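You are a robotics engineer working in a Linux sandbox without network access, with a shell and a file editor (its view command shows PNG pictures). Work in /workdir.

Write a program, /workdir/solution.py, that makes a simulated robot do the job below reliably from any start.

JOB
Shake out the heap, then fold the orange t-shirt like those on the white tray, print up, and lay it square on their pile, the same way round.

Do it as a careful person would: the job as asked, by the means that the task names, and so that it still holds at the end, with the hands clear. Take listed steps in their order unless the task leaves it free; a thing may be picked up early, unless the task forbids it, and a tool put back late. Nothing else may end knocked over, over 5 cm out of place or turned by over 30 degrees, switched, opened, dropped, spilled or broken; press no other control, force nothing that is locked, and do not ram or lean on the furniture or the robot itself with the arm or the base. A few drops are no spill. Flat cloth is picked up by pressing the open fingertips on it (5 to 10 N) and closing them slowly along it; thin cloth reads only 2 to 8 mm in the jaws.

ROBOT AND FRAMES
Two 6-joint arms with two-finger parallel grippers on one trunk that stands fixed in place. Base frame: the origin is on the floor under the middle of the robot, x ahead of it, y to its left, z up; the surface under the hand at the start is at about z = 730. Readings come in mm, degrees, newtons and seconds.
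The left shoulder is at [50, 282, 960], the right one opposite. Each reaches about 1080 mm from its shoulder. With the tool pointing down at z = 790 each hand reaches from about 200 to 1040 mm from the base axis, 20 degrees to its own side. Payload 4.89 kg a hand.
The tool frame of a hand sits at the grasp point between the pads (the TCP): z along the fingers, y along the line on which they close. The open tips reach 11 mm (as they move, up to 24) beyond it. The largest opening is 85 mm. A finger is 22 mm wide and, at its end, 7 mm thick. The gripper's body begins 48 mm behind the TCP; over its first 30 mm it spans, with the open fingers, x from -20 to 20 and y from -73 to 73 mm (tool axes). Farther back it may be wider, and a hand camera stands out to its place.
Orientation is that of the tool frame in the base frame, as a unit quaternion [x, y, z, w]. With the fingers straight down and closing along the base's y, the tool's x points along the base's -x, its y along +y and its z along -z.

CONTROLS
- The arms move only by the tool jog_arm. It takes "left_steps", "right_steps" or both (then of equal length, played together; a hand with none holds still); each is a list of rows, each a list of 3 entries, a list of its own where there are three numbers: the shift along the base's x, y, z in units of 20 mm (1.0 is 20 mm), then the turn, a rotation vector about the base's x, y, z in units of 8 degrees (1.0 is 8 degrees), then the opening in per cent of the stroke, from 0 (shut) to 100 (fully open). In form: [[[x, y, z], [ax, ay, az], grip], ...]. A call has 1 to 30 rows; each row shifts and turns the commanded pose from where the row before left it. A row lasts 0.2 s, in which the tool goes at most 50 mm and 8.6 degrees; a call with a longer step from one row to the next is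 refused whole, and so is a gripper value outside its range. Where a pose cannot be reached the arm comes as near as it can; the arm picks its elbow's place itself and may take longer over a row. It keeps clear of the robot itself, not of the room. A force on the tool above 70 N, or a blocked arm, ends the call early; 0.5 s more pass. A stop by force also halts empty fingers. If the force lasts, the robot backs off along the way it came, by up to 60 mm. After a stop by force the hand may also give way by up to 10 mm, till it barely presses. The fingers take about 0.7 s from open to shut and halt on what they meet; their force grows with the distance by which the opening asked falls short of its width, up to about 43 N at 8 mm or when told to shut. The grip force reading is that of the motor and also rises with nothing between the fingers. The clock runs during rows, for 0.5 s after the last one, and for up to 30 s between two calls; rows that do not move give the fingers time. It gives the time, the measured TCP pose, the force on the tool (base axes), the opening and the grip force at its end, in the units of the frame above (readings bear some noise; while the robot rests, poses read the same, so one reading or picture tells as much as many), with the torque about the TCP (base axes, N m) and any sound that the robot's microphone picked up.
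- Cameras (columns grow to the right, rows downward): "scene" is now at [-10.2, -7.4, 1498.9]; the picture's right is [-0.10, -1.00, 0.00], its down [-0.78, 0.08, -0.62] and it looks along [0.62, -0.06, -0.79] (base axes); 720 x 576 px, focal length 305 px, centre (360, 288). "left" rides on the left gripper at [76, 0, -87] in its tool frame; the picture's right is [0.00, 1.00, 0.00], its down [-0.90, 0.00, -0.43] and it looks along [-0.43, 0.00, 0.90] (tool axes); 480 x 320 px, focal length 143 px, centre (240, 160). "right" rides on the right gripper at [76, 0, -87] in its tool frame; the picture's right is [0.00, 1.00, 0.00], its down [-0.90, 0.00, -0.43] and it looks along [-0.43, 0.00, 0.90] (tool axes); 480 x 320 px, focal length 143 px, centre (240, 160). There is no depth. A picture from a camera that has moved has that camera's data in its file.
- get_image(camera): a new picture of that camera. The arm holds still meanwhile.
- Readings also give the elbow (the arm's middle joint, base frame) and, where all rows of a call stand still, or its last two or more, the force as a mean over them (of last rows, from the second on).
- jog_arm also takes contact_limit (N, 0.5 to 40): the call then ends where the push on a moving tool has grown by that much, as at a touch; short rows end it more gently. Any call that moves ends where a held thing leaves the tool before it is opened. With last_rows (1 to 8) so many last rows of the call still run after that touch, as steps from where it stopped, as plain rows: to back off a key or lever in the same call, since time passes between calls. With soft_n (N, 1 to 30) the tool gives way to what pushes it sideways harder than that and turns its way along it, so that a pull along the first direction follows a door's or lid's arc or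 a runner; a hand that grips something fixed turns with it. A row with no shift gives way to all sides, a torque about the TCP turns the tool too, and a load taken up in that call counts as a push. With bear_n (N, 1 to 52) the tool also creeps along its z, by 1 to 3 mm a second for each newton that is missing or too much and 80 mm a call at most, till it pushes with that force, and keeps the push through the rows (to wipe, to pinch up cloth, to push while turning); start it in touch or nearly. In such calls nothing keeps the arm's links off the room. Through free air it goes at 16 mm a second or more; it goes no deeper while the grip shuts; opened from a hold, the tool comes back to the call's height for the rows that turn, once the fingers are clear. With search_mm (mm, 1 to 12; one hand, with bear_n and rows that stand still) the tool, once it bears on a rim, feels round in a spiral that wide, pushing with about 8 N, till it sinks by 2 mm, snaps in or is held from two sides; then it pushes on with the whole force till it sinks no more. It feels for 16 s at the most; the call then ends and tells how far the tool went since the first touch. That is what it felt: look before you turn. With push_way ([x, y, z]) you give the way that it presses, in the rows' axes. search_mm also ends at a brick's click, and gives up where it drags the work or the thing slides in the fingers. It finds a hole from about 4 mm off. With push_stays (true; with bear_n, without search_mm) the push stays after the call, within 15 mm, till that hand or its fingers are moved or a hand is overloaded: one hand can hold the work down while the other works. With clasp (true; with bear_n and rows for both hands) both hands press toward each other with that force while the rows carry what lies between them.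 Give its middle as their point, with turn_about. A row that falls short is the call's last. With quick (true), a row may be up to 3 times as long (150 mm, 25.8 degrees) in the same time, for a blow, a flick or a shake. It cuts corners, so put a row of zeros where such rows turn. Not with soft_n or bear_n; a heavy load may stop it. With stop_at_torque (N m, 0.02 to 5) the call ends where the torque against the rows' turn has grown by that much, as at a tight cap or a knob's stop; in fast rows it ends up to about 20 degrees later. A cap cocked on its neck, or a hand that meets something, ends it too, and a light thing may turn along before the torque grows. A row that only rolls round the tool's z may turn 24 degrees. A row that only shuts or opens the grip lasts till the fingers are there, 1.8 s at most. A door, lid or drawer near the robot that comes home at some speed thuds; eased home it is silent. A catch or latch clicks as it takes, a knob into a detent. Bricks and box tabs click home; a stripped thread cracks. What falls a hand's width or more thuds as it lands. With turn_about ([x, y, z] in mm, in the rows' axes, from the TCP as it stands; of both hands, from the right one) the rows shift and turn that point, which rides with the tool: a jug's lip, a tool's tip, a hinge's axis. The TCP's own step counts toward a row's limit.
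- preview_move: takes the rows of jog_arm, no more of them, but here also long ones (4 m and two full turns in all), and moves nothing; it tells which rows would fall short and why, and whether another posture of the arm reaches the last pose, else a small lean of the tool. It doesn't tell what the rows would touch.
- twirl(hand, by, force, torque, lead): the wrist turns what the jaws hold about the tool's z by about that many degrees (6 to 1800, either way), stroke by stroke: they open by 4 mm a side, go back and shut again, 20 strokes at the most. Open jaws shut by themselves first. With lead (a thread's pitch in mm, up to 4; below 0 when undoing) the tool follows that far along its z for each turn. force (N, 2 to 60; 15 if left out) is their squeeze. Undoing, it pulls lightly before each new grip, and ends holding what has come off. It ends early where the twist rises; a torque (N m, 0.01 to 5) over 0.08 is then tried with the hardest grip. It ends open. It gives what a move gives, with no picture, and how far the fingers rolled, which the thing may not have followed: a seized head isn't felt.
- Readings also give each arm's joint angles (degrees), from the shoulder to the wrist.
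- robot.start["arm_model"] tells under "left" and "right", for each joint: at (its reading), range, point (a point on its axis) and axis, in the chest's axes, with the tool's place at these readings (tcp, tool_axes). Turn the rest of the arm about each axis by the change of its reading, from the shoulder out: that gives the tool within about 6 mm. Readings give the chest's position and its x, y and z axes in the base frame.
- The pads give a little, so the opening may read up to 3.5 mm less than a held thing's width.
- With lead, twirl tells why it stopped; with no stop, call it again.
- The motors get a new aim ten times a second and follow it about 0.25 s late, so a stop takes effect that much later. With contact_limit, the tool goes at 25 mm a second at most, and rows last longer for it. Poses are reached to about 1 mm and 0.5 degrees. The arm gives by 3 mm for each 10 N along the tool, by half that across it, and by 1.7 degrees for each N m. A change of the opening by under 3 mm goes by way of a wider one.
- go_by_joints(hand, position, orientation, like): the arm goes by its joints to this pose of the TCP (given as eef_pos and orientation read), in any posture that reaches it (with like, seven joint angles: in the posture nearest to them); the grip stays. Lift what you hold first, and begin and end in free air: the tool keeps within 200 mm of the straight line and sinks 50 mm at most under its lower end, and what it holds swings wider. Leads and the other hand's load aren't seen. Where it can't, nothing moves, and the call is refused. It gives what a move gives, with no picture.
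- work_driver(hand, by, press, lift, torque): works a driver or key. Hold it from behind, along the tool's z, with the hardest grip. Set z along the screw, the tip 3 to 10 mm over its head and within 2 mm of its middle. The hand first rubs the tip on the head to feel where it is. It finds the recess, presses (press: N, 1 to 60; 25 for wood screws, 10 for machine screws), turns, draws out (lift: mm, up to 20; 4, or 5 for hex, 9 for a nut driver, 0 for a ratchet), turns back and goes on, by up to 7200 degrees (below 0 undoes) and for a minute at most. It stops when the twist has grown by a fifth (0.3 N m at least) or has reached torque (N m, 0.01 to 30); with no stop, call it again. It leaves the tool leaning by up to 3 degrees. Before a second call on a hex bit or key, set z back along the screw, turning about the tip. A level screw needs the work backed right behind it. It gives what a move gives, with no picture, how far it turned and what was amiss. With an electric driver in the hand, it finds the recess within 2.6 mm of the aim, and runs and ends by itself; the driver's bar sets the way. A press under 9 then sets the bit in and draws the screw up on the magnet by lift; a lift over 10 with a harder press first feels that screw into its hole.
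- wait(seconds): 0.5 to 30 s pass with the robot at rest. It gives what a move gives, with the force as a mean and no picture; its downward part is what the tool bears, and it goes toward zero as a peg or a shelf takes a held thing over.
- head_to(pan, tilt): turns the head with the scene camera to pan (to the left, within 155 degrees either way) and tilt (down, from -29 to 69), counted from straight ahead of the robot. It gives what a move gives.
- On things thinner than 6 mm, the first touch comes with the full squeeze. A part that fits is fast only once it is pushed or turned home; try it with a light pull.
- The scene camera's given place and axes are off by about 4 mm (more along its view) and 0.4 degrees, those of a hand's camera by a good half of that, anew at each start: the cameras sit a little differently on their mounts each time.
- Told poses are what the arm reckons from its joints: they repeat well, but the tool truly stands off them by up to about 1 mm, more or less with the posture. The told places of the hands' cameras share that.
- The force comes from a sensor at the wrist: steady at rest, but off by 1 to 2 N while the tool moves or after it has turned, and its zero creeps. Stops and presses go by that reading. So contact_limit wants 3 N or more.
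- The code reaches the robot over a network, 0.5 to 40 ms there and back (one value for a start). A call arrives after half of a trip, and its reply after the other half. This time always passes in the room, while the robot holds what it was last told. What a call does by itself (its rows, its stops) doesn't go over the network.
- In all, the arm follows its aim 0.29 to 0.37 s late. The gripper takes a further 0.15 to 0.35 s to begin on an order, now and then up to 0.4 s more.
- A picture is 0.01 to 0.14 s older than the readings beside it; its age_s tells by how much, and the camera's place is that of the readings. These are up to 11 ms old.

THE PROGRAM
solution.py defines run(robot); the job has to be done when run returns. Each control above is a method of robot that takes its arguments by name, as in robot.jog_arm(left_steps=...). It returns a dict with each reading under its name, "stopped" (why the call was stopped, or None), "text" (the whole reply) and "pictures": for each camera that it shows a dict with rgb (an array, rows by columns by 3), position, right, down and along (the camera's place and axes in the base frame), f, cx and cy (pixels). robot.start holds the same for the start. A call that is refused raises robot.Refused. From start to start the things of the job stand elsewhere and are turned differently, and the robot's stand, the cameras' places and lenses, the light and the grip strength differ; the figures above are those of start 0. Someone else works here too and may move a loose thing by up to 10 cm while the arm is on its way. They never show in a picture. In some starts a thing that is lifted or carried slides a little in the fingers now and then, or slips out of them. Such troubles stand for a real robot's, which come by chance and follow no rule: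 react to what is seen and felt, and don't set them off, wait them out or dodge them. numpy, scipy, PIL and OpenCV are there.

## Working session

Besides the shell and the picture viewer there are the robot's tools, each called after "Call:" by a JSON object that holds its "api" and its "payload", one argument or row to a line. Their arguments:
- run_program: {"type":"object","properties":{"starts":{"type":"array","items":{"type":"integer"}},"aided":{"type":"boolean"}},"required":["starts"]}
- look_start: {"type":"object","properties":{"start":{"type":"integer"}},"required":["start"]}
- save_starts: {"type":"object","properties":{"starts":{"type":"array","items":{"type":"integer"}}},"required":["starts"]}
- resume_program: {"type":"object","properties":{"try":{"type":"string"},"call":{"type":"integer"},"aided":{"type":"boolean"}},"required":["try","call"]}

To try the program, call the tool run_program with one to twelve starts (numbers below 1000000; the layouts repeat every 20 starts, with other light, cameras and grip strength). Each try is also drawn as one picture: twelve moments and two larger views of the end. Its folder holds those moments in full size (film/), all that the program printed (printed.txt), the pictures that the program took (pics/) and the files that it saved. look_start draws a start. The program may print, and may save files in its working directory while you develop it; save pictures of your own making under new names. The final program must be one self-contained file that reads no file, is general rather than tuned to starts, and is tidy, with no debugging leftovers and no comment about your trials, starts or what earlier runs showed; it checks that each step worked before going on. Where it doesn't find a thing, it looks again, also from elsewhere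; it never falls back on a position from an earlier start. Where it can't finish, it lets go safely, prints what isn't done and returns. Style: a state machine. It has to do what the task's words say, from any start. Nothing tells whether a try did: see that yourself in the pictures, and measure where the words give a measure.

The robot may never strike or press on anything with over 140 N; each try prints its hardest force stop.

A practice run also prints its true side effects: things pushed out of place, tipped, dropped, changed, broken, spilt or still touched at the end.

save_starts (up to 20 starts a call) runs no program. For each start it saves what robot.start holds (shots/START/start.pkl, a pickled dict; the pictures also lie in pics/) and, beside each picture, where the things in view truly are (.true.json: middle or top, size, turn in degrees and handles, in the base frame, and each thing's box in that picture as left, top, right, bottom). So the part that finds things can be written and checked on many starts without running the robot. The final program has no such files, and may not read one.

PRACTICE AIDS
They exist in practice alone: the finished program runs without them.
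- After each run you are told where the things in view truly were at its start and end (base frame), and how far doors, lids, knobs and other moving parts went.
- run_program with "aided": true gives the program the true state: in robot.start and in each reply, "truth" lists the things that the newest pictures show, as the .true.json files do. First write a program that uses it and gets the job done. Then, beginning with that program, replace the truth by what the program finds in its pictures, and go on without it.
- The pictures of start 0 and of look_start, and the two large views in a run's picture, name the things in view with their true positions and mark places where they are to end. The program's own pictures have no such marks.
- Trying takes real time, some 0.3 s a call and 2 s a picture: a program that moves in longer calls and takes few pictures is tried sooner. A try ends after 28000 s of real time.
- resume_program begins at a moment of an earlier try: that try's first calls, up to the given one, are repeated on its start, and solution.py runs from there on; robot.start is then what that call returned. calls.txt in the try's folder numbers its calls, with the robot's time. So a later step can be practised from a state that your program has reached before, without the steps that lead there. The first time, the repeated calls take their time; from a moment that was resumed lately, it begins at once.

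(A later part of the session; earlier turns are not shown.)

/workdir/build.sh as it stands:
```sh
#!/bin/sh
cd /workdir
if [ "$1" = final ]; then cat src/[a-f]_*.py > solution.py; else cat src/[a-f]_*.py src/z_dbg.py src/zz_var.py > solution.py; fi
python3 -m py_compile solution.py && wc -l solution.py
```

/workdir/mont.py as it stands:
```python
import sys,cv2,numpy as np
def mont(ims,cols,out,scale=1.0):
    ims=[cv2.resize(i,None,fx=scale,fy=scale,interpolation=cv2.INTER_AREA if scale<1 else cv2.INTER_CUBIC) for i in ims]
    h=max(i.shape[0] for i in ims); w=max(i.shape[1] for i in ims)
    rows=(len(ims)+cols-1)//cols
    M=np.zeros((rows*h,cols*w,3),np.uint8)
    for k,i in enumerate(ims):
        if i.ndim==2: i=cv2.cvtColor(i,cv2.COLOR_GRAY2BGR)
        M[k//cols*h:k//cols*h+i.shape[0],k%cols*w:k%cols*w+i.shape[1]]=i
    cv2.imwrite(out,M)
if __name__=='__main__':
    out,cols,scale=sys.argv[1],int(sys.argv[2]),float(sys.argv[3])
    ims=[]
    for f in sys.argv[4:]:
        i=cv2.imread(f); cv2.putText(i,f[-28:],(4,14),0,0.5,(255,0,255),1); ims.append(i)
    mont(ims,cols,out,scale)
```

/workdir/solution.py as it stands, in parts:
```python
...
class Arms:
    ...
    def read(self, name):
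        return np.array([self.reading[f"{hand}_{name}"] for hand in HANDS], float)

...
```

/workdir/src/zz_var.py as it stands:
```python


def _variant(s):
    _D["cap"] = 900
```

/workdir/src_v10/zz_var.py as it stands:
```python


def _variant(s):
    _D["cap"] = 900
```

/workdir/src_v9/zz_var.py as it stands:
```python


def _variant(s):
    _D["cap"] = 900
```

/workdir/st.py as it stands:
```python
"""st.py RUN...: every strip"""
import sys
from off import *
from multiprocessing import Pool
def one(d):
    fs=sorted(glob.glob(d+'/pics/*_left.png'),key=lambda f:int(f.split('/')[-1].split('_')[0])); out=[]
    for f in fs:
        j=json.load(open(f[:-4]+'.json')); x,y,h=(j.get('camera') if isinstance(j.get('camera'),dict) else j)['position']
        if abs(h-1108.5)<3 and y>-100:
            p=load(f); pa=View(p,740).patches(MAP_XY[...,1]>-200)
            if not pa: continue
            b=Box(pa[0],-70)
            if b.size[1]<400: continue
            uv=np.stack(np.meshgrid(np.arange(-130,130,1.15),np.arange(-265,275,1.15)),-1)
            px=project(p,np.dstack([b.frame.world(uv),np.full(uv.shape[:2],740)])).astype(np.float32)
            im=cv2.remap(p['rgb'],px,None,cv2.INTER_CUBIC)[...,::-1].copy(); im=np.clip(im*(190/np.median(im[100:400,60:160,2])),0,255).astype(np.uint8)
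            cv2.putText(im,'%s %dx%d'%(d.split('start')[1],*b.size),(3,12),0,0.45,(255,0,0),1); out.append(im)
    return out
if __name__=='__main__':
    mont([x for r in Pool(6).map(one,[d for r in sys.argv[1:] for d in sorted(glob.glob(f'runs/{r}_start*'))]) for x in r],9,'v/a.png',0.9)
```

View /workdir/v/b.png

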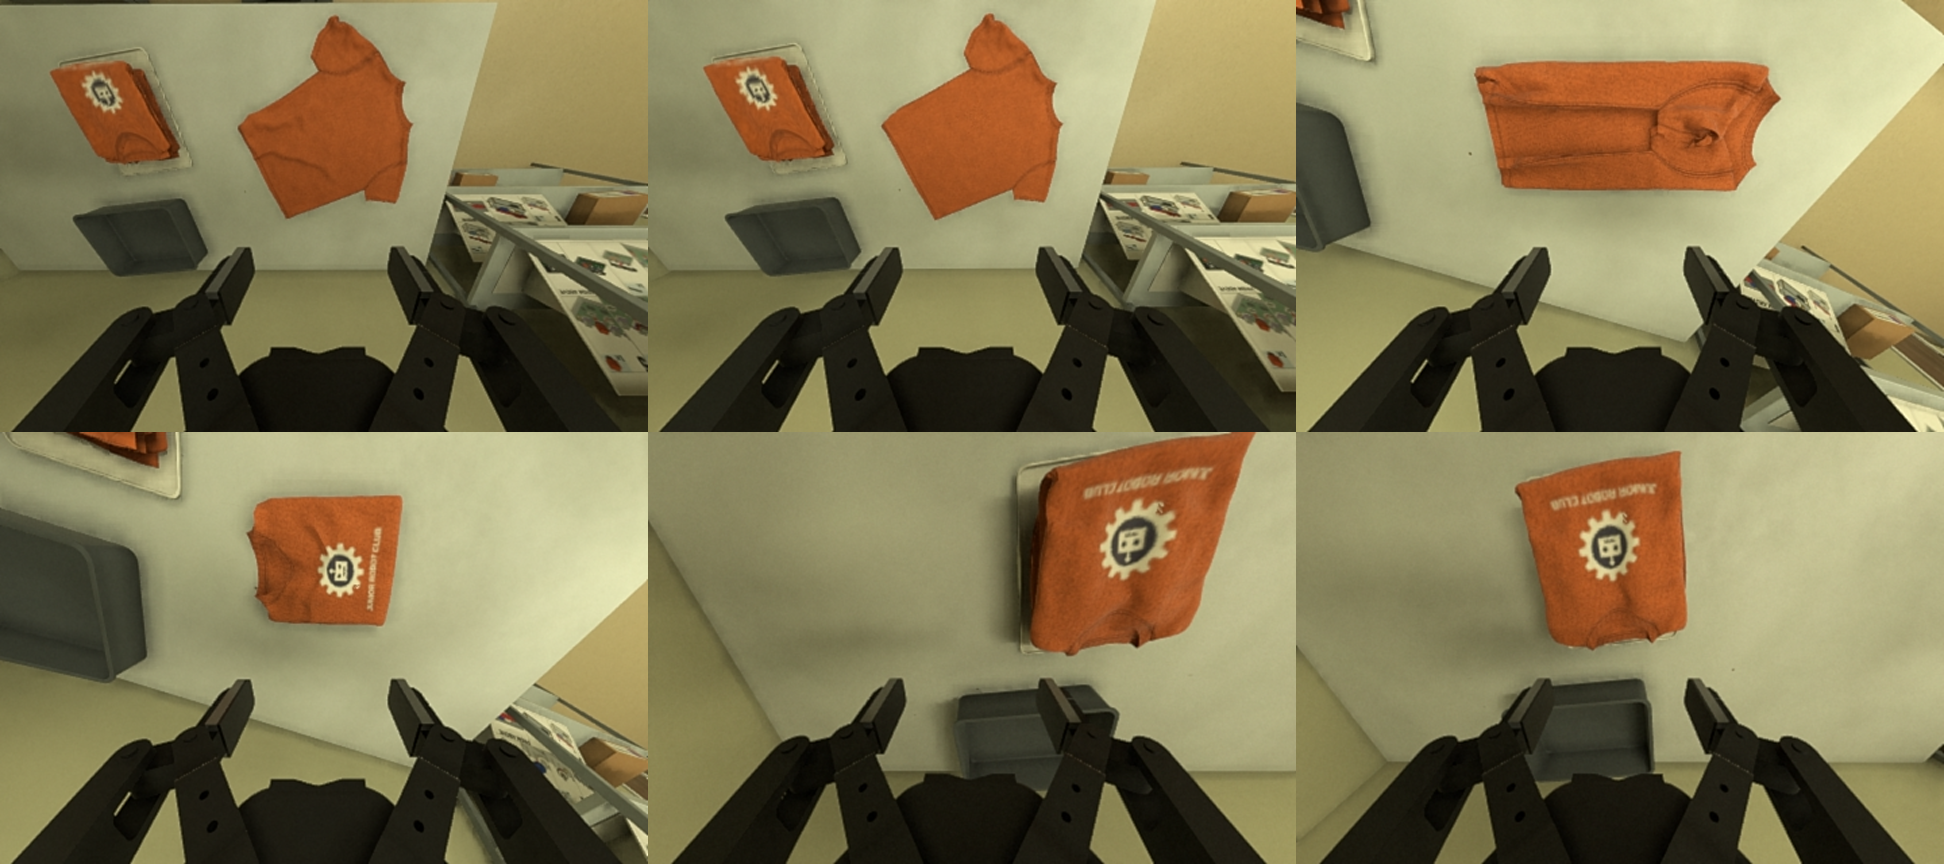

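```bash
cd /workdir; python3 - <<'E'
import glob,re
fs=sorted(glob.glob('src/[a-f]_*.py'))
for i,f in enumerate(fs):
    s=open(f).read().strip('\n')+'\n'
    open(f,'w').write(('\n\n' if i else '')+s)
E
./build.sh final; cp solution.py final_v11.py; diff final_v10.py solution.py | head -40; awk 'length>120' solution.py | wc -l; python3 -m pyflakes solution.py 2>&1 | head; grep -n -i -E "debug|truth|trial|start [0-9]|open\(" solution.py
```

```text
1093 solution.py
253,254d252
< 
< 
291c289,290
<         errors = [*(self.size - size + (0, 4)) / (17, 21), self.logo[0] / 14, (from_collar + 20) / 22,
---
>         beside = abs(self.frame.local(self.patch.outline)[:, 0] - self.logo[0]).max() - size[0] / 2
>         errors = [*(self.size - size + (0, 4)) / (17, 21), self.logo[0] / 14, beside / 14, (from_collar + 20) / 22,
813a813
> TAPER = np.array([-1.5, 5.0])  # added to a side flap at the sleeve and at the hem, so the lower half stays hidden
889c889,890
<             if self.strokes[-1:] == ["hem"] and fit.lies_flat(self.leeway):
---
>             passes = self.strokes.count("hem")
>             if passes and fit.lies_flat(self.leeway) and (passes > 1 or fit.gap("corner") < 18):
895c896
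<                 if self.strokes.count("hem") < 2 and fit.gap("corner") < (35 if "hem" in self.strokes else 60):
---
>                 if passes < 2 and fit.gap("corner") < (35 if passes else 60):
968c969
<         flap = u - self.size[0] / 2 + (0.5, -1) - side * (self.shirt.collar_offset() + COLLAR_DRIFT)
---
>         flap = u - self.size[0] / 2 + TAPER - side * (self.shirt.collar_offset() + COLLAR_DRIFT)
0
python3.13: No module named pyflakes
```

Call:
{"api": "run_program", "payload": {
  "starts": [150,151,152,153,154,155,156,157,158,159,160,161]
}}

```text
start 150: the program ran to its end; ended at 254 s after 139 calls; force stops 0; side effects: none; picture: runs/044_start150/film.png
truly, at the start (base frame, mm): orange club t-shirt middle [574.0, 20.0, 765.0], its own corners (two of the hem, then the upper outer ends) [[493.0, 25.0, 732.0], [569.0, 43.0, 731.0], [591.0, -78.0, 731.0], [513.0, 93.0, 733.0]], the middle of its top edge [665.0, -33.0, 731.0], 17% lying open; gray shirt tote middle [816.0, -495.0, 772.0], turned 89.0 degrees; folded orange t-shirt middle [398.0, -358.0, 786.0], turned -107.0 degrees; folded orange t-shirt middle [399.0, -371.0, 765.0], turned -105.0 degrees; folded orange t-shirt middle [406.0, -364.0, 744.0], turned -108.0 degrees; white shirt tray middle [402.0, -362.0, 735.0], turned -107.0 degrees
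truly, at the end (base frame, mm): orange club t-shirt middle [389.0, -360.0, 808.0], its own corners (two of the hem, then the upper outer ends) [[501.0, -343.0, 803.0], [465.0, -433.0, 807.0], [419.0, -391.0, 801.0], [431.0, -403.0, 818.0]], the middle of its top edge [511.0, -391.0, 798.0], 29% lying open; folded orange t-shirt middle [398.0, -358.0, 786.0], turned -107.0 degrees; folded orange t-shirt middle [399.0, -371.0, 765.0], turned -105.0 degrees; folded orange t-shirt middle [406.0, -364.0, 744.0], turned -108.0 degrees; white shirt tray middle [402.0, -362.0, 735.0], turned -107.0 degrees
Done: the shirt is folded and lies square on the pile.

start 151: the program ran to its end; ended at 251 s after 139 calls; force stops 0; side effects: none; picture: runs/044_start151/film.png
truly, at the start (base frame, mm): orange club t-shirt middle [556.0, 0.0, 765.0], its own corners (two of the hem, then the upper outer ends) [[637.0, -5.0, 732.0], [561.0, -23.0, 731.0], [539.0, 98.0, 731.0], [617.0, -73.0, 733.0]], the middle of its top edge [465.0, 53.0, 731.0], 17% lying open; folded orange t-shirt middle [416.0, -327.0, 786.0], turned -110.0 degrees; folded orange t-shirt middle [416.0, -337.0, 765.0], turned -109.0 degrees; folded orange t-shirt middle [423.0, -331.0, 744.0], turned -112.0 degrees; white shirt tray middle [420.0, -332.0, 735.0], turned -111.0 degrees; gray shirt tote middle [799.0, -400.0, 772.0], turned 75.0 degrees
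truly, at the end (base frame, mm): orange club t-shirt middle [412.0, -324.0, 809.0], its own corners (two of the hem, then the upper outer ends) [[527.0, -311.0, 804.0], [487.0, -403.0, 808.0], [423.0, -384.0, 808.0], [432.0, -366.0, 811.0]], the middle of its top edge [532.0, -356.0, 797.0], 28% lying open; folded orange t-shirt middle [416.0, -327.0, 786.0], turned -110.0 degrees; folded orange t-shirt middle [416.0, -337.0, 765.0], turned -109.0 degrees; folded orange t-shirt middle [423.0, -331.0, 744.0], turned -112.0 degrees; white shirt tray middle [420.0, -332.0, 735.0], turned -111.0 degrees
Done: the shirt is folded and lies square on the pile.

start 152: the program ran to its end; ended at 285 s after 158 calls; force stops 0; side effects: none; picture: runs/044_start152/film.png
truly, at the start (base frame, mm): orange club t-shirt middle [574.0, 20.0, 765.0], its own corners (two of the hem, then the upper outer ends) [[493.0, 25.0, 732.0], [569.0, 43.0, 731.0], [591.0, -78.0, 731.0], [513.0, 93.0, 733.0]], the middle of its top edge [665.0, -33.0, 731.0], 17% lying open; folded orange t-shirt middle [392.0, -327.0, 786.0], turned -108.0 degrees; folded orange t-shirt middle [392.0, -338.0, 765.0], turned -107.0 degrees; folded orange t-shirt middle [399.0, -332.0, 744.0], turned -110.0 degrees; white shirt tray middle [395.0, -331.0, 735.0], turned -109.0 degrees
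truly, at the end (base frame, mm): orange club t-shirt middle [381.0, -330.0, 809.0], its own corners (two of the hem, then the upper outer ends) [[472.0, -321.0, 814.0], [451.0, -409.0, 812.0], [396.0, -382.0, 805.0], [411.0, -359.0, 818.0]], the middle of its top edge [500.0, -361.0, 798.0], 29% lying open; folded orange t-shirt middle [392.0, -327.0, 786.0], turned -108.0 degrees; folded orange t-shirt middle [392.0, -338.0, 765.0], turned -107.0 degrees; folded orange t-shirt middle [399.0, -332.0, 744.0], turned -110.0 degrees; white shirt tray middle [395.0, -331.0, 735.0], turned -109.0 degrees
Done: the shirt is folded and lies square on the pile.

start 153: the program ran to its end; ended at 319 s after 174 calls; force stops 0; side effects: none; picture: runs/044_start153/film.png
truly, at the start (base frame, mm): orange club t-shirt middle [574.0, 20.0, 765.0], its own corners (two of the hem, then the upper outer ends) [[493.0, 25.0, 732.0], [569.0, 43.0, 731.0], [591.0, -78.0, 731.0], [513.0, 93.0, 733.0]], the middle of its top edge [665.0, -33.0, 731.0], 17% lying open; folded orange t-shirt middle [417.0, -302.0, 786.0], turned -62.0 degrees; gray shirt tote middle [830.0, -453.0, 772.0], turned 90.0 degrees; folded orange t-shirt middle [423.0, -308.0, 765.0], turned -61.0 degrees; folded orange t-shirt middle [425.0, -299.0, 744.0], turned -63.0 degrees; white shirt tray middle [423.0, -303.0, 735.0], turned -62.0 degrees
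truly, at the end (base frame, mm): orange club t-shirt middle [409.0, -310.0, 810.0], its own corners (two of the hem, then the upper outer ends) [[460.0, -229.0, 805.0], [491.0, -307.0, 804.0], [446.0, -354.0, 809.0], [399.0, -261.0, 808.0]], the middle of its top edge [529.0, -249.0, 791.0], 30% lying open; folded orange t-shirt middle [417.0, -302.0, 786.0], turned -62.0 degrees; folded orange t-shirt middle [423.0, -308.0, 765.0], turned -61.0 degrees; folded orange t-shirt middle [425.0, -299.0, 744.0], turned -63.0 degrees; white shirt tray middle [423.0, -303.0, 735.0], turned -62.0 degrees
Done: the shirt is folded and lies square on the pile.

start 154: the program ran to its end; ended at 257 s after 138 calls; force stops 0; side effects: none; picture: runs/044_start154/film.png
truly, at the start (base frame, mm): orange club t-shirt middle [556.0, 0.0, 765.0], its own corners (two of the hem, then the upper outer ends) [[637.0, -5.0, 732.0], [561.0, -23.0, 731.0], [539.0, 98.0, 731.0], [617.0, -73.0, 733.0]], the middle of its top edge [465.0, 53.0, 731.0], 17% lying open; folded orange t-shirt middle [403.0, -377.0, 786.0], turned -83.0 degrees; folded orange t-shirt middle [410.0, -378.0, 765.0], turned -82.0 degrees; gray shirt tote middle [800.0, -451.0, 772.0], turned 101.0 degrees; folded orange t-shirt middle [415.0, -372.0, 744.0], turned -85.0 degrees; white shirt tray middle [408.0, -380.0, 735.0], turned -84.0 degrees
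truly, at the end (base frame, mm): orange club t-shirt middle [397.0, -384.0, 808.0], its own corners (two of the hem, then the upper outer ends) [[485.0, -322.0, 809.0], [479.0, -414.0, 805.0], [457.0, -380.0, 801.0], [452.0, -398.0, 812.0]], the middle of its top edge [525.0, -369.0, 795.0], 30% lying open; folded orange t-shirt middle [403.0, -377.0, 786.0], turned -83.0 degrees; folded orange t-shirt middle [410.0, -378.0, 765.0], turned -82.0 degrees; folded orange t-shirt middle [415.0, -372.0, 744.0], turned -85.0 degrees; white shirt tray middle [408.0, -380.0, 735.0], turned -84.0 degrees
Done: the shirt is folded and lies square on the pile.

start 155: the program ran to its end; ended at 254 s after 139 calls; force stops 0; side effects: none; picture: runs/044_start155/film.png
truly, at the start (base frame, mm): orange club t-shirt middle [674.0, 20.0, 765.0], its own corners (two of the hem, then the upper outer ends) [[593.0, 25.0, 732.0], [669.0, 43.0, 731.0], [691.0, -78.0, 731.0], [613.0, 93.0, 733.0]], the middle of its top edge [765.0, -33.0, 731.0], 17% lying open; folded orange t-shirt middle [524.0, -366.0, 786.0], turned -83.0 degrees; folded orange t-shirt middle [531.0, -367.0, 765.0], turned -81.0 degrees; folded orange t-shirt middle [536.0, -361.0, 744.0], turned -84.0 degrees; white shirt tray middle [529.0, -369.0, 735.0], turned -83.0 degrees; gray shirt tote middle [902.0, -437.0, 772.0], turned 96.0 degrees
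truly, at the end (base frame, mm): orange club t-shirt middle [514.0, -370.0, 809.0], its own corners (two of the hem, then the upper outer ends) [[599.0, -320.0, 804.0], [603.0, -407.0, 811.0], [565.0, -406.0, 804.0], [538.0, -319.0, 811.0]], the middle of its top edge [645.0, -349.0, 795.0], 30% lying open; folded orange t-shirt middle [524.0, -366.0, 786.0], turned -83.0 degrees; folded orange t-shirt middle [531.0, -367.0, 765.0], turned -81.0 degrees; folded orange t-shirt middle [536.0, -361.0, 744.0], turned -84.0 degrees; white shirt tray middle [529.0, -369.0, 735.0], turned -83.0 degrees
Done: the shirt is folded and lies square on the pile.

start 156: the program ran to its end; ended at 307 s after 164 calls; force stops 0; side effects: none; picture: runs/044_start156/film.png
truly, at the start (base frame, mm): orange club t-shirt middle [574.0, 20.0, 765.0], its own corners (two of the hem, then the upper outer ends) [[493.0, 25.0, 732.0], [569.0, 43.0, 731.0], [591.0, -78.0, 731.0], [513.0, 93.0, 733.0]], the middle of its top edge [665.0, -33.0, 731.0], 17% lying open; gray shirt tote middle [803.0, -422.0, 772.0], turned 95.0 degrees; folded orange t-shirt middle [404.0, -380.0, 786.0], turned -111.0 degrees; folded orange t-shirt middle [403.0, -389.0, 765.0], turned -110.0 degrees; folded orange t-shirt middle [411.0, -383.0, 744.0], turned -112.0 degrees; white shirt tray middle [407.0, -384.0, 735.0], turned -111.0 degrees
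truly, at the end (base frame, mm): orange club t-shirt middle [392.0, -375.0, 809.0], its own corners (two of the hem, then the upper outer ends) [[488.0, -347.0, 807.0], [434.0, -475.0, 804.0], [463.0, -408.0, 802.0], [419.0, -424.0, 810.0]], the middle of its top edge [520.0, -411.0, 795.0], 31% lying open; folded orange t-shirt middle [403.0, -380.0, 786.0], turned -111.0 degrees; folded orange t-shirt middle [403.0, -389.0, 765.0], turned -110.0 degrees; folded orange t-shirt middle [411.0, -383.0, 744.0], turned -112.0 degrees; white shirt tray middle [407.0, -384.0, 735.0], turned -111.0 degrees
shake_out: a move was stopped: stopped in row 1 (left hand): the held thing left the tool; the commanded pose is now the measured one
Done: the shirt is folded and lies square on the pile.

start 157: the program ran to its end; ended at 255 s after 140 calls; force stops 0; side effects: none; picture: runs/044_start157/film.png
truly, at the start (base frame, mm): orange club t-shirt middle [556.0, 0.0, 765.0], its own corners (two of the hem, then the upper outer ends) [[637.0, -4.0, 732.0], [561.0, -23.0, 731.0], [539.0, 98.0, 731.0], [617.0, -73.0, 733.0]], the middle of its top edge [465.0, 53.0, 731.0], 17% lying open; folded orange t-shirt middle [416.0, -385.0, 786.0], turned -75.0 degrees; folded orange t-shirt middle [423.0, -386.0, 765.0], turned -74.0 degrees; folded orange t-shirt middle [427.0, -378.0, 744.0], turned -76.0 degrees; gray shirt tote middle [797.0, -417.0, 772.0], turned 70.0 degrees; white shirt tray middle [421.0, -387.0, 735.0], turned -75.0 degrees
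truly, at the end (base frame, mm): orange club t-shirt middle [410.0, -386.0, 809.0], its own corners (two of the hem, then the upper outer ends) [[478.0, -317.0, 809.0], [498.0, -404.0, 803.0], [448.0, -409.0, 812.0], [464.0, -380.0, 810.0]], the middle of its top edge [535.0, -355.0, 797.0], 30% lying open; folded orange t-shirt middle [416.0, -385.0, 786.0], turned -75.0 degrees; folded orange t-shirt middle [423.0, -386.0, 765.0], turned -74.0 degrees; folded orange t-shirt middle [427.0, -378.0, 744.0], turned -76.0 degrees; white shirt tray middle [421.0, -387.0, 735.0], turned -75.0 degrees
Done: the shirt is folded and lies square on the pile.

start 158: the program ran to its end; ended at 250 s after 136 calls; force stops 0; side effects: none; picture: runs/044_start158/film.png
truly, at the start (base frame, mm): orange club t-shirt middle [556.0, 0.0, 765.0], its own corners (two of the hem, then the upper outer ends) [[637.0, -5.0, 732.0], [561.0, -23.0, 731.0], [539.0, 98.0, 731.0], [617.0, -73.0, 733.0]], the middle of its top edge [465.0, 53.0, 731.0], 17% lying open; folded orange t-shirt middle [413.0, -262.0, 786.0], turned -107.0 degrees; folded orange t-shirt middle [413.0, -274.0, 765.0], turned -106.0 degrees; folded orange t-shirt middle [420.0, -268.0, 744.0], turned -108.0 degrees; white shirt tray middle [417.0, -266.0, 735.0], turned -107.0 degrees
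truly, at the end (base frame, mm): orange club t-shirt middle [405.0, -260.0, 809.0], its own corners (two of the hem, then the upper outer ends) [[506.0, -210.0, 806.0], [476.0, -320.0, 807.0], [461.0, -262.0, 809.0], [445.0, -284.0, 817.0]], the middle of its top edge [527.0, -295.0, 798.0], 30% lying open; folded orange t-shirt middle [413.0, -262.0, 786.0], turned -107.0 degrees; folded orange t-shirt middle [413.0, -274.0, 765.0], turned -106.0 degrees; folded orange t-shirt middle [420.0, -268.0, 744.0], turned -108.0 degrees; white shirt tray middle [417.0, -266.0, 735.0], turned -107.0 degrees
Done: the shirt is folded and lies square on the pile.

start 159: the program ran to its end; ended at 290 s after 155 calls; force stops 0; side effects: none; picture: runs/044_start159/film.png
truly, at the start (base frame, mm): orange club t-shirt middle [556.0, 0.0, 765.0], its own corners (two of the hem, then the upper outer ends) [[637.0, -5.0, 732.0], [561.0, -23.0, 731.0], [539.0, 98.0, 731.0], [617.0, -73.0, 733.0]], the middle of its top edge [465.0, 53.0, 731.0], 17% lying open; folded orange t-shirt middle [419.0, -250.0, 786.0], turned -75.0 degrees; folded orange t-shirt middle [425.0, -251.0, 765.0], turned -74.0 degrees; folded orange t-shirt middle [429.0, -243.0, 744.0], turned -76.0 degrees; white shirt tray middle [424.0, -252.0, 735.0], turned -75.0 degrees
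truly, at the end (base frame, mm): orange club t-shirt middle [414.0, -256.0, 808.0], its own corners (two of the hem, then the upper outer ends) [[488.0, -195.0, 805.0], [508.0, -278.0, 806.0], [463.0, -279.0, 805.0], [470.0, -257.0, 818.0]], the middle of its top edge [540.0, -226.0, 792.0], 29% lying open; folded orange t-shirt middle [419.0, -250.0, 786.0], turned -75.0 degrees; folded orange t-shirt middle [425.0, -251.0, 765.0], turned -74.0 degrees; folded orange t-shirt middle [429.0, -243.0, 744.0], turned -76.0 degrees; white shirt tray middle [424.0, -252.0, 735.0], turned -75.0 degrees
Done: the shirt is folded and lies square on the pile.

start 160: the program ran to its end; ended at 258 s after 139 calls; force stops 0; side effects: none; picture: runs/044_start160/film.png
truly, at the start (base frame, mm): orange club t-shirt middle [556.0, 0.0, 765.0], its own corners (two of the hem, then the upper outer ends) [[637.0, -5.0, 732.0], [561.0, -23.0, 731.0], [539.0, 98.0, 731.0], [617.0, -73.0, 733.0]], the middle of its top edge [465.0, 53.0, 731.0], 17% lying open; folded orange t-shirt middle [419.0, -359.0, 786.0], turned -120.0 degrees; folded orange t-shirt middle [418.0, -362.0, 765.0], turned -118.0 degrees; folded orange t-shirt middle [426.0, -360.0, 744.0], turned -121.0 degrees; gray shirt tote middle [783.0, -435.0, 772.0], turned 97.0 degrees; white shirt tray middle [422.0, -364.0, 735.0], turned -120.0 degrees
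truly, at the end (base frame, mm): orange club t-shirt middle [408.0, -358.0, 809.0], its own corners (two of the hem, then the upper outer ends) [[508.0, -354.0, 804.0], [461.0, -428.0, 806.0], [415.0, -432.0, 807.0], [444.0, -396.0, 814.0]], the middle of its top edge [520.0, -425.0, 795.0], 30% lying open; folded orange t-shirt middle [419.0, -359.0, 786.0], turned -120.0 degrees; folded orange t-shirt middle [418.0, -362.0, 765.0], turned -118.0 degrees; folded orange t-shirt middle [426.0, -360.0, 744.0], turned -121.0 degrees; white shirt tray middle [422.0, -363.0, 735.0], turned -120.0 degrees
Done: the shirt is folded and lies square on the pile.

start 161: the program ran to its end; ended at 249 s after 137 calls; force stops 0; side effects: none; picture: runs/044_start161/film.png
truly, at the start (base frame, mm): orange club t-shirt middle [556.0, 0.0, 765.0], its own corners (two of the hem, then the upper outer ends) [[637.0, -5.0, 732.0], [561.0, -23.0, 731.0], [539.0, 98.0, 731.0], [617.0, -73.0, 733.0]], the middle of its top edge [465.0, 53.0, 731.0], 17% lying open; folded orange t-shirt middle [359.0, -380.0, 786.0], turned -89.0 degrees; folded orange t-shirt middle [365.0, -385.0, 765.0], turned -88.0 degrees; folded orange t-shirt middle [367.0, -381.0, 744.0], turned -91.0 degrees; white shirt tray middle [364.0, -383.0, 735.0], turned -90.0 degrees
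truly, at the end (base frame, mm): orange club t-shirt middle [347.0, -375.0, 809.0], its own corners (two of the hem, then the upper outer ends) [[437.0, -326.0, 804.0], [438.0, -410.0, 803.0], [371.0, -414.0, 808.0], [393.0, -340.0, 803.0]], the middle of its top edge [479.0, -380.0, 798.0], 30% lying open; folded orange t-shirt middle [359.0, -380.0, 786.0], turned -89.0 degrees; folded orange t-shirt middle [365.0, -385.0, 765.0], turned -88.0 degrees; folded orange t-shirt middle [367.0, -381.0, 744.0], turned -91.0 degrees; white shirt tray middle [364.0, -383.0, 735.0], turned -90.0 degrees
Done: the shirt is folded and lies square on the pile.
```

```bash
cd /workdir; cat fin.py; python3 fin.py 044; cp v/a.png v/fin044.png; python3 prof.py 044; python3 st.py 044; cp v/a.png v/st044.png; python3 - <<'E'
import cv2,numpy as np,glob
from mont import mont
ims=[]
for d in sorted(glob.glob('/workdir/runs/044_start*')):
    f=sorted(glob.glob(d+'/pics/*_right.png'))[-2]
    im=cv2.resize(cv2.imread(f)[0:200,220:480],None,fx=1.8,fy=1.8,interpolation=cv2.INTER_CUBIC)
    cv2.putText(im,d[-3:],(3,14),0,0.5,(255,0,0),1); ims.append(im)
mont(ims,4,'/workdir/v/b.png',1.0)
E
sed -n 1,60p runs/044_start156/calls.txt | tr '\n' ';'
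```

```text
"""fin.py RUN: last top view of each try with the true pile outline"""
import sys
from off import *
run=sys.argv[1]; ims=[]
for d in sorted(glob.glob(f'runs/{run}_start*'),key=lambda d:int(d.split('start')[1])):
    s=int(d.split('start')[1])
    if len(sys.argv)>2 and str(s) not in sys.argv[2].split(','): continue
    if 'Done' not in open(d+'/printed.txt').read(): print(s,'not done'); continue
    f=sorted(glob.glob(d+'/pics/*_right.png')+glob.glob(d+'/pics/*_left.png'),key=lambda f:int(f.split('/')[-1].split('_')[0]))[-1]
    t=true_pile(s); fr=Frame(t['centre'][:2],t['yaw']-90)
    pic=load(f); z=812; patch=printed_patch(pic,z,fr.origin); L=fr.local(patch.outline); box=Box(patch,fr.angle)
    text='%d size %d x %d turn %.1f out %d\nu %d..%d v %d..%d logo %d %d'%(s,*box.size,wrap(box.frame.angle-fr.angle),box.stick_out.max(),L[:,0].min(),L[:,0].max(),L[:,1].min(),L[:,1].max(),*fr.local(patch.logo))
    print(text.replace('\n',' '))
    v=View(pic,z); uv=np.stack(np.meshgrid(np.arange(-165,165,.85),np.arange(-185,175,.85)),-1)*[-1,1]
    P=np.dstack([fr.world(uv),np.full(uv.shape[:2],z)]); px=project(pic,P).astype(np.float32)
    im=cv2.remap(pic['rgb'],px,None,cv2.INTER_CUBIC)[...,::-1].copy(); im=np.clip(im*(150/np.median(im[...,2])),0,255).astype(np.uint8)
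    q=lambda a:np.round((np.array(a)*[-1,1]+(165,185))/.85).astype(np.int32)
    for g,c in ((0,(255,255,0)),(25,(255,0,0))): cv2.polylines(im,[q(np.array([[-1,-1],[1,-1],[1,1],[-1,1]])*(107.5+g,122+g))],True,c,1)
    for k,l in enumerate(text.split('\n')): cv2.putText(im,l,(3,12+13*k),0,0.42,(0,0,0),1)
    ims.append(im)
mont(ims,4,'v/a.png',1.0)
150 size 215 x 242 turn 0.5 out 7 u -110..115 v -123..128 logo 4 29
151 size 211 x 237 turn -0.5 out 5 u -110..108 v -120..124 logo -3 33
152 size 214 x 240 turn -1.5 out 9 u -106..121 v -116..130 logo 1 33
153 size 202 x 243 turn 0.5 out 4 u -100..106 v -122..129 logo 7 27
154 size 220 x 241 turn -2.0 out 8 u -110..120 v -126..123 logo 4 29
155 size 220 x 247 turn 0.5 out 8 u -116..117 v -119..134 logo -2 34
156 size 222 x 244 turn -1.0 out 4 u -114..115 v -120..129 logo -14 28
157 size 218 x 244 turn 2.0 out 4 u -116..111 v -126..123 logo 0 24
158 size 221 x 244 turn 1.5 out 6 u -121..111 v -123..129 logo -1 32
159 size 206 x 240 turn 1.0 out 7 u -106..114 v -124..122 logo 6 29
160 size 211 x 246 turn 2.5 out 6 u -107..114 v -121..129 logo 7 28
161 size 215 x 248 turn 1.5 out 6 u -121..104 v -119..134 logo -5 35
044_start150 [104, 103, 100, 98, 100, 102] [102, 101, 100, 99, 101, 101] corners [[166, 479], [-166, 477]] gaps [2, 4, 4, 5] | pk w201 reach 109 99 logo 2
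044_start151 [103, 101, 102, 102, 100, 100] [103, 104, 103, 101, 100, 100] corners [[164, 475], [-166, 479]] gaps [5, 7, 8, 6] | pk w204 reach 102 110 logo -5
044_start152 [104, 99, 100, 99, 96, 93] [100, 98, 98, 102, 102, 99] corners [[163, 475], [-164, 480]] gaps [2, 2, 8, 8] | pk w204 reach 104 102 logo 0
044_start153 [102, 100, 102, 103, 102, 102] [101, 102, 102, 103, 103, 102] corners [[163, 475], [-161, 473]] gaps [6, 7, 8, 11] | pk w199 reach 107 97 logo 3
044_start154 [106, 105, 102, 103, 102, 100] [107, 104, 103, 102, 102, 100] corners [[165, 479], [-171, 476]] gaps [4, 2, 4, 4] | pk w209 reach 107 104 logo 1
044_start155 [104, 101, 102, 102, 98, 93] [103, 102, 101, 102, 101, 97] corners [[162, 475], [-168, 478]] gaps [4, 4, 10, 4] | pk w202 reach 101 106 logo -3
044_start156 [104, 101, 103, 104, 102, 103] [104, 103, 102, 102, 101, 96] corners [[159, 471], [-159, 476]] gaps [5, 5, 14, 12] | pk w205 reach 99 111 logo -8
044_start157 [103, 102, 100, 101, 100, 100] [101, 100, 101, 101, 101, 99] corners [[167, 474], [-164, 478]] gaps [2, 2, 6, 7] | pk w202 reach 104 103 logo 0
044_start158 [106, 104, 102, 101, 100, 100] [101, 101, 102, 102, 101, 99] corners [[158, 476], [-168, 482]] gaps [4, 4, 12, 5] | pk w205 reach 105 103 logo 0
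044_start159 [103, 100, 98, 97, 96, 96] [98, 98, 97, 98, 98, 96] corners [[166, 471], [-169, 474]] gaps [4, 4, 8, 5] | pk w194 reach 100 103 logo -1
044_start160 [101, 99, 99, 100, 99, 99] [99, 98, 100, 100, 100, 100] corners [[167, 468], [-168, 474]] gaps [2, 2, 9, 5] | pk w197 reach 101 99 logo 0
044_start161 [103, 101, 102, 102, 101, 99] [103, 103, 101, 101, 101, 98] corners [[164, 477], [-164, 476]] gaps [2, 5, 6, 7] | pk w203 reach 102 103 logo -1
1 2.8 s jog_arm;2 2.9 s get_image;3 5.8 s jog_arm;4 5.8 s get_image;5 7.3 s jog_arm;6 7.3 s get_image;7 10.5 s jog_arm;8 10.6 s get_image;9 10.7 s preview_move;10 13.5 s jog_arm;11 13.6 s get_image;12 13.6 s get_image;13 15.7 s jog_arm;14 16.8 s jog_arm;15 17.6 s jog_arm;16 25.9 s jog_arm;17 29.3 s jog_arm;18 30.1 s jog_arm;19 30.9 s jog_arm;20 31.8 s jog_arm;21 32.6 s jog_arm;22 33.6 s jog_arm;23 36.3 s jog_arm;24 39.5 s jog_arm;25 43.3 s jog_arm;26 47.0 s jog_arm;27 49.9 s jog_arm;28 49.9 s get_image;29 52.8 s jog_arm;30 52.9 s get_image;31 53.0 s preview_move;32 56.5 s jog_arm;33 56.5 s get_image;34 56.5 s get_image;35 58.4 s jog_arm;36 59.5 s jog_arm;37 60.3 s jog_arm;38 61.8 s jog_arm;39 62.5 s jog_arm;40 64.3 s jog_arm;41 67.5 s jog_arm;42 67.5 s get_image;43 70.7 s jog_arm;44 70.7 s get_image;45 70.8 s preview_move;46 74.5 s jog_arm;47 74.5 s get_image;48 74.6 s get_image;49 76.5 s jog_arm;50 78.4 s jog_arm;51 79.2 s jog_arm;52 81.9 s jog_arm;53 85.1 s jog_arm;54 86.0 s jog_arm;55 86.8 s jog_arm;56 89.5 s jog_arm;57 92.4 s jog_arm;58 97.1 s jog_arm;59 99.5 s jog_arm;60 102.3 s jog_arm;
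```

View /workdir/v/fin044.png

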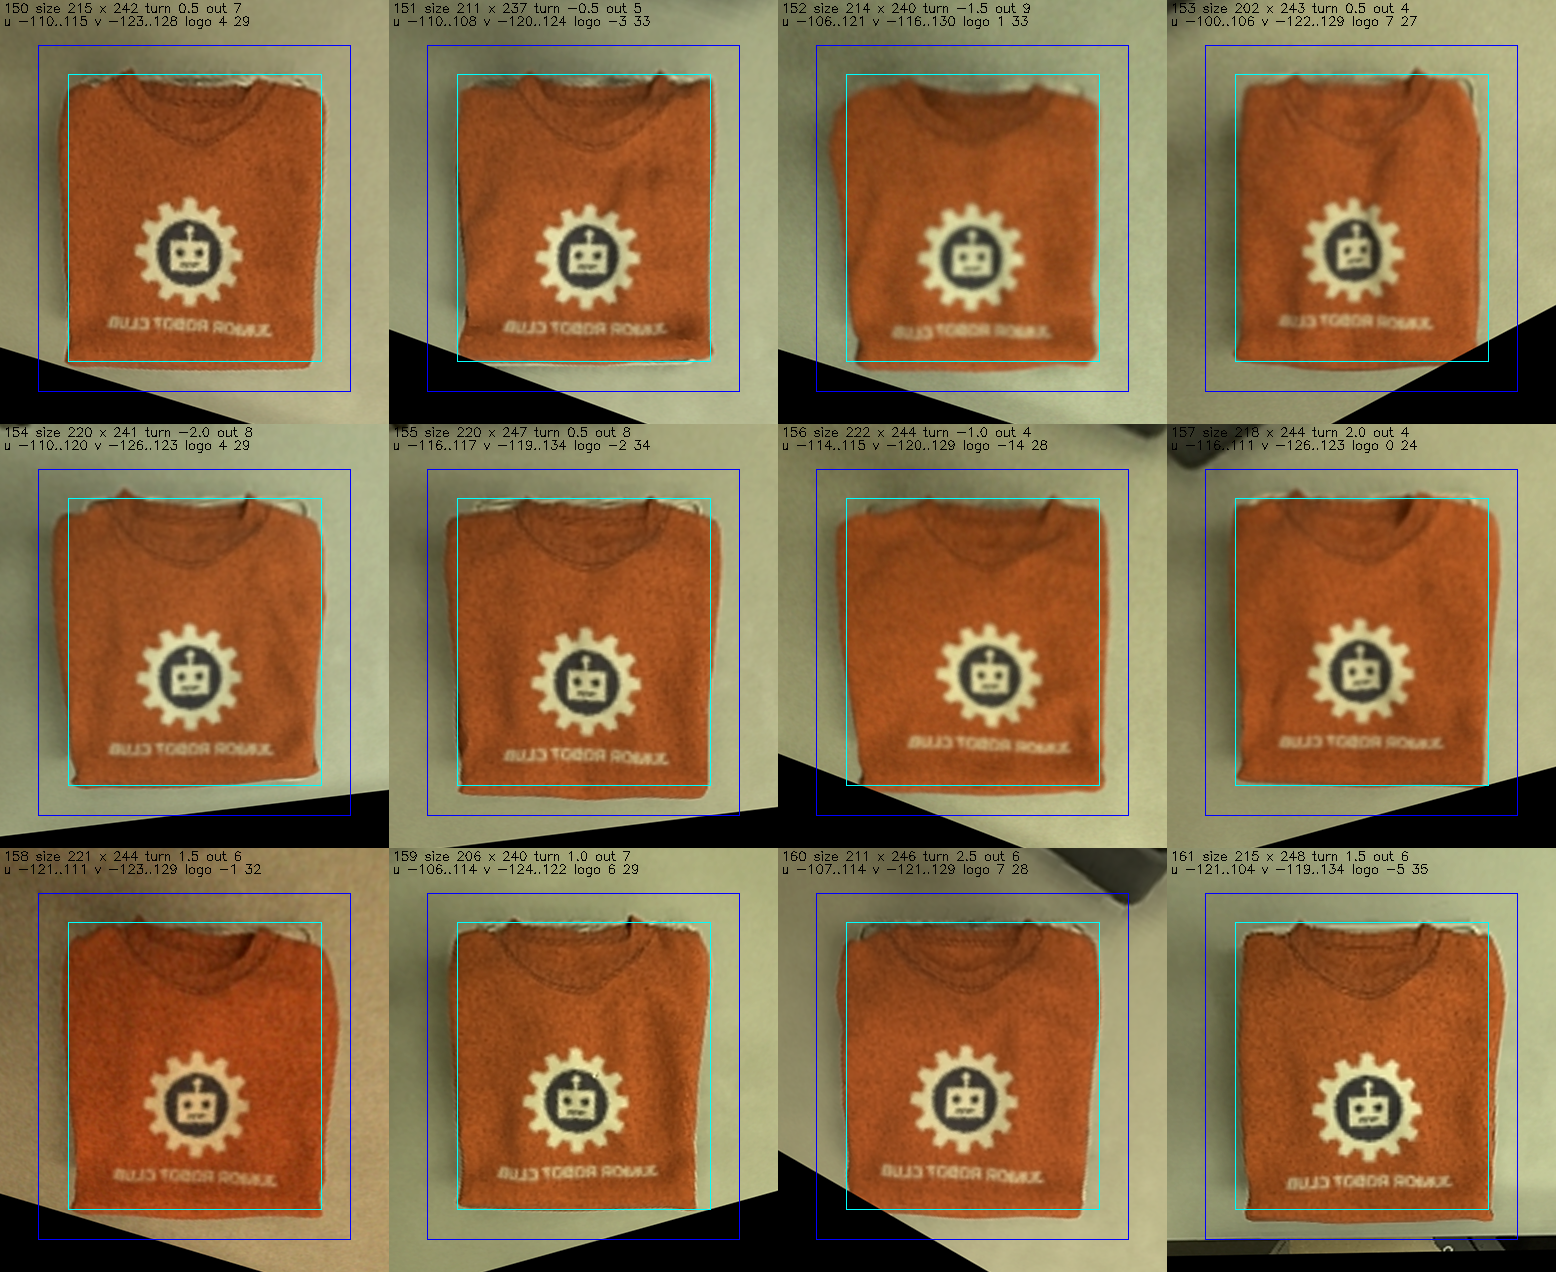

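View /workdir/v/b.png

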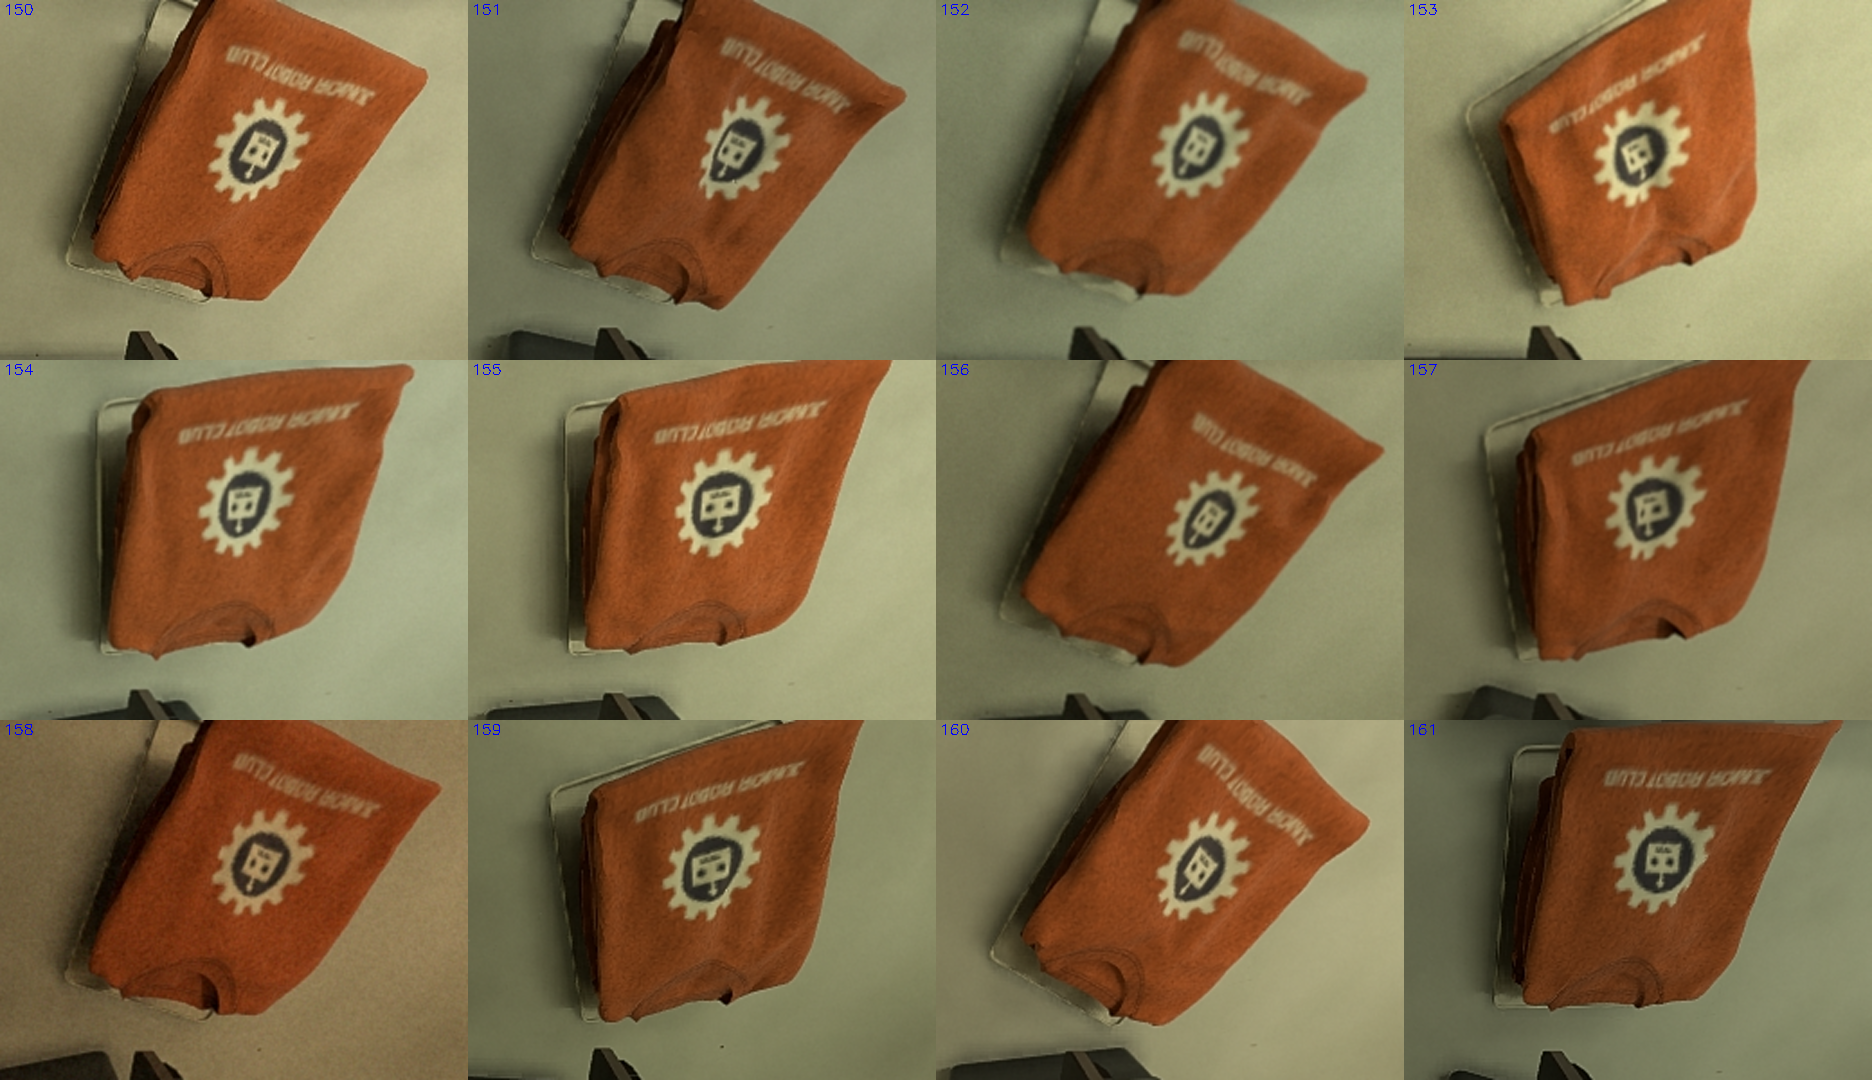

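View /workdir/runs/044_start156/film.png

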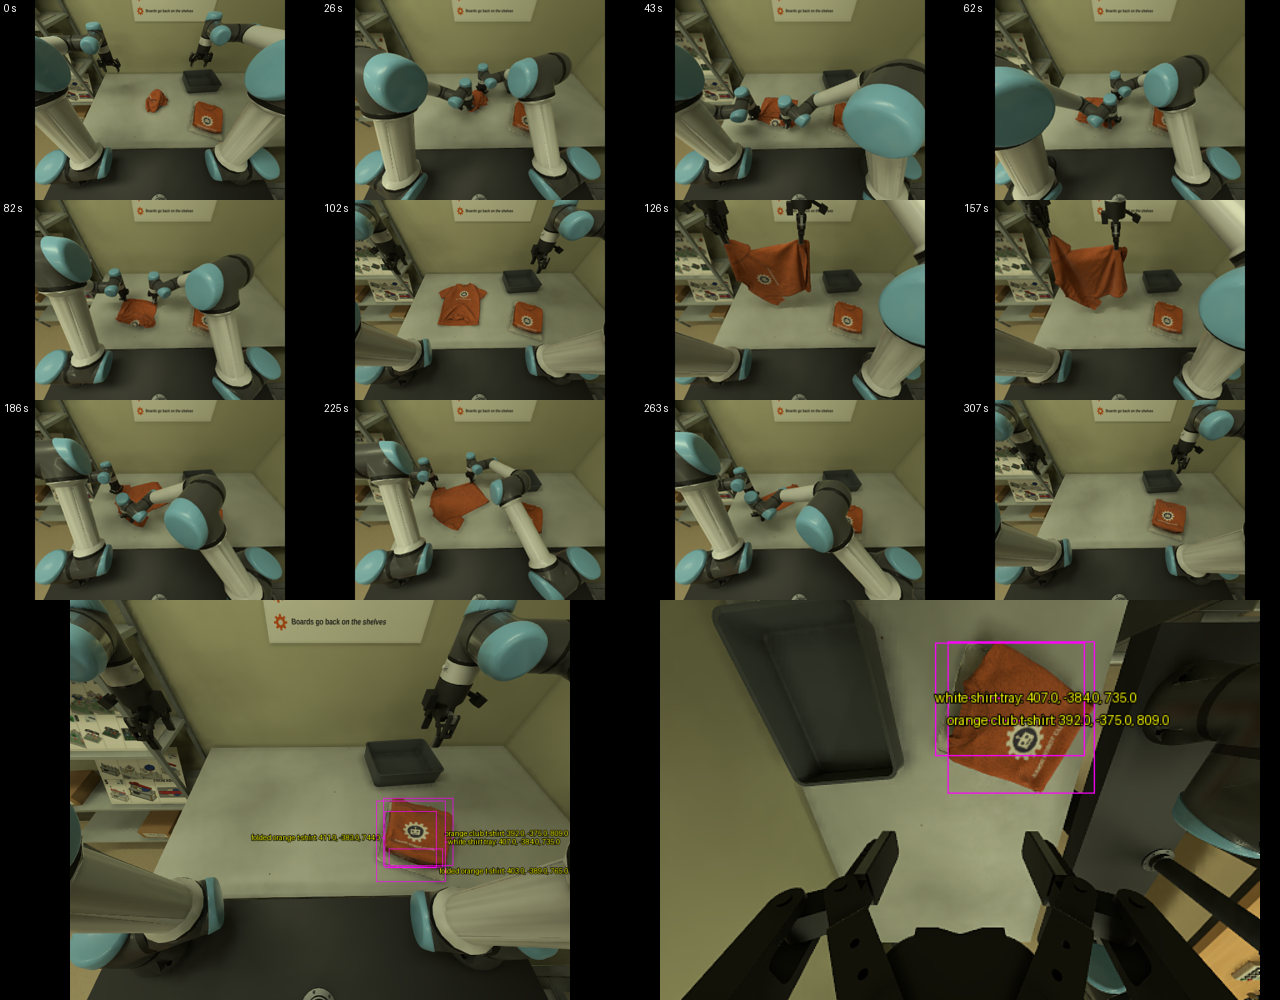

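```bash
cd /workdir; cmp solution.py final_v11.py && echo "solution is v11"
```

```text
solution is v11
```

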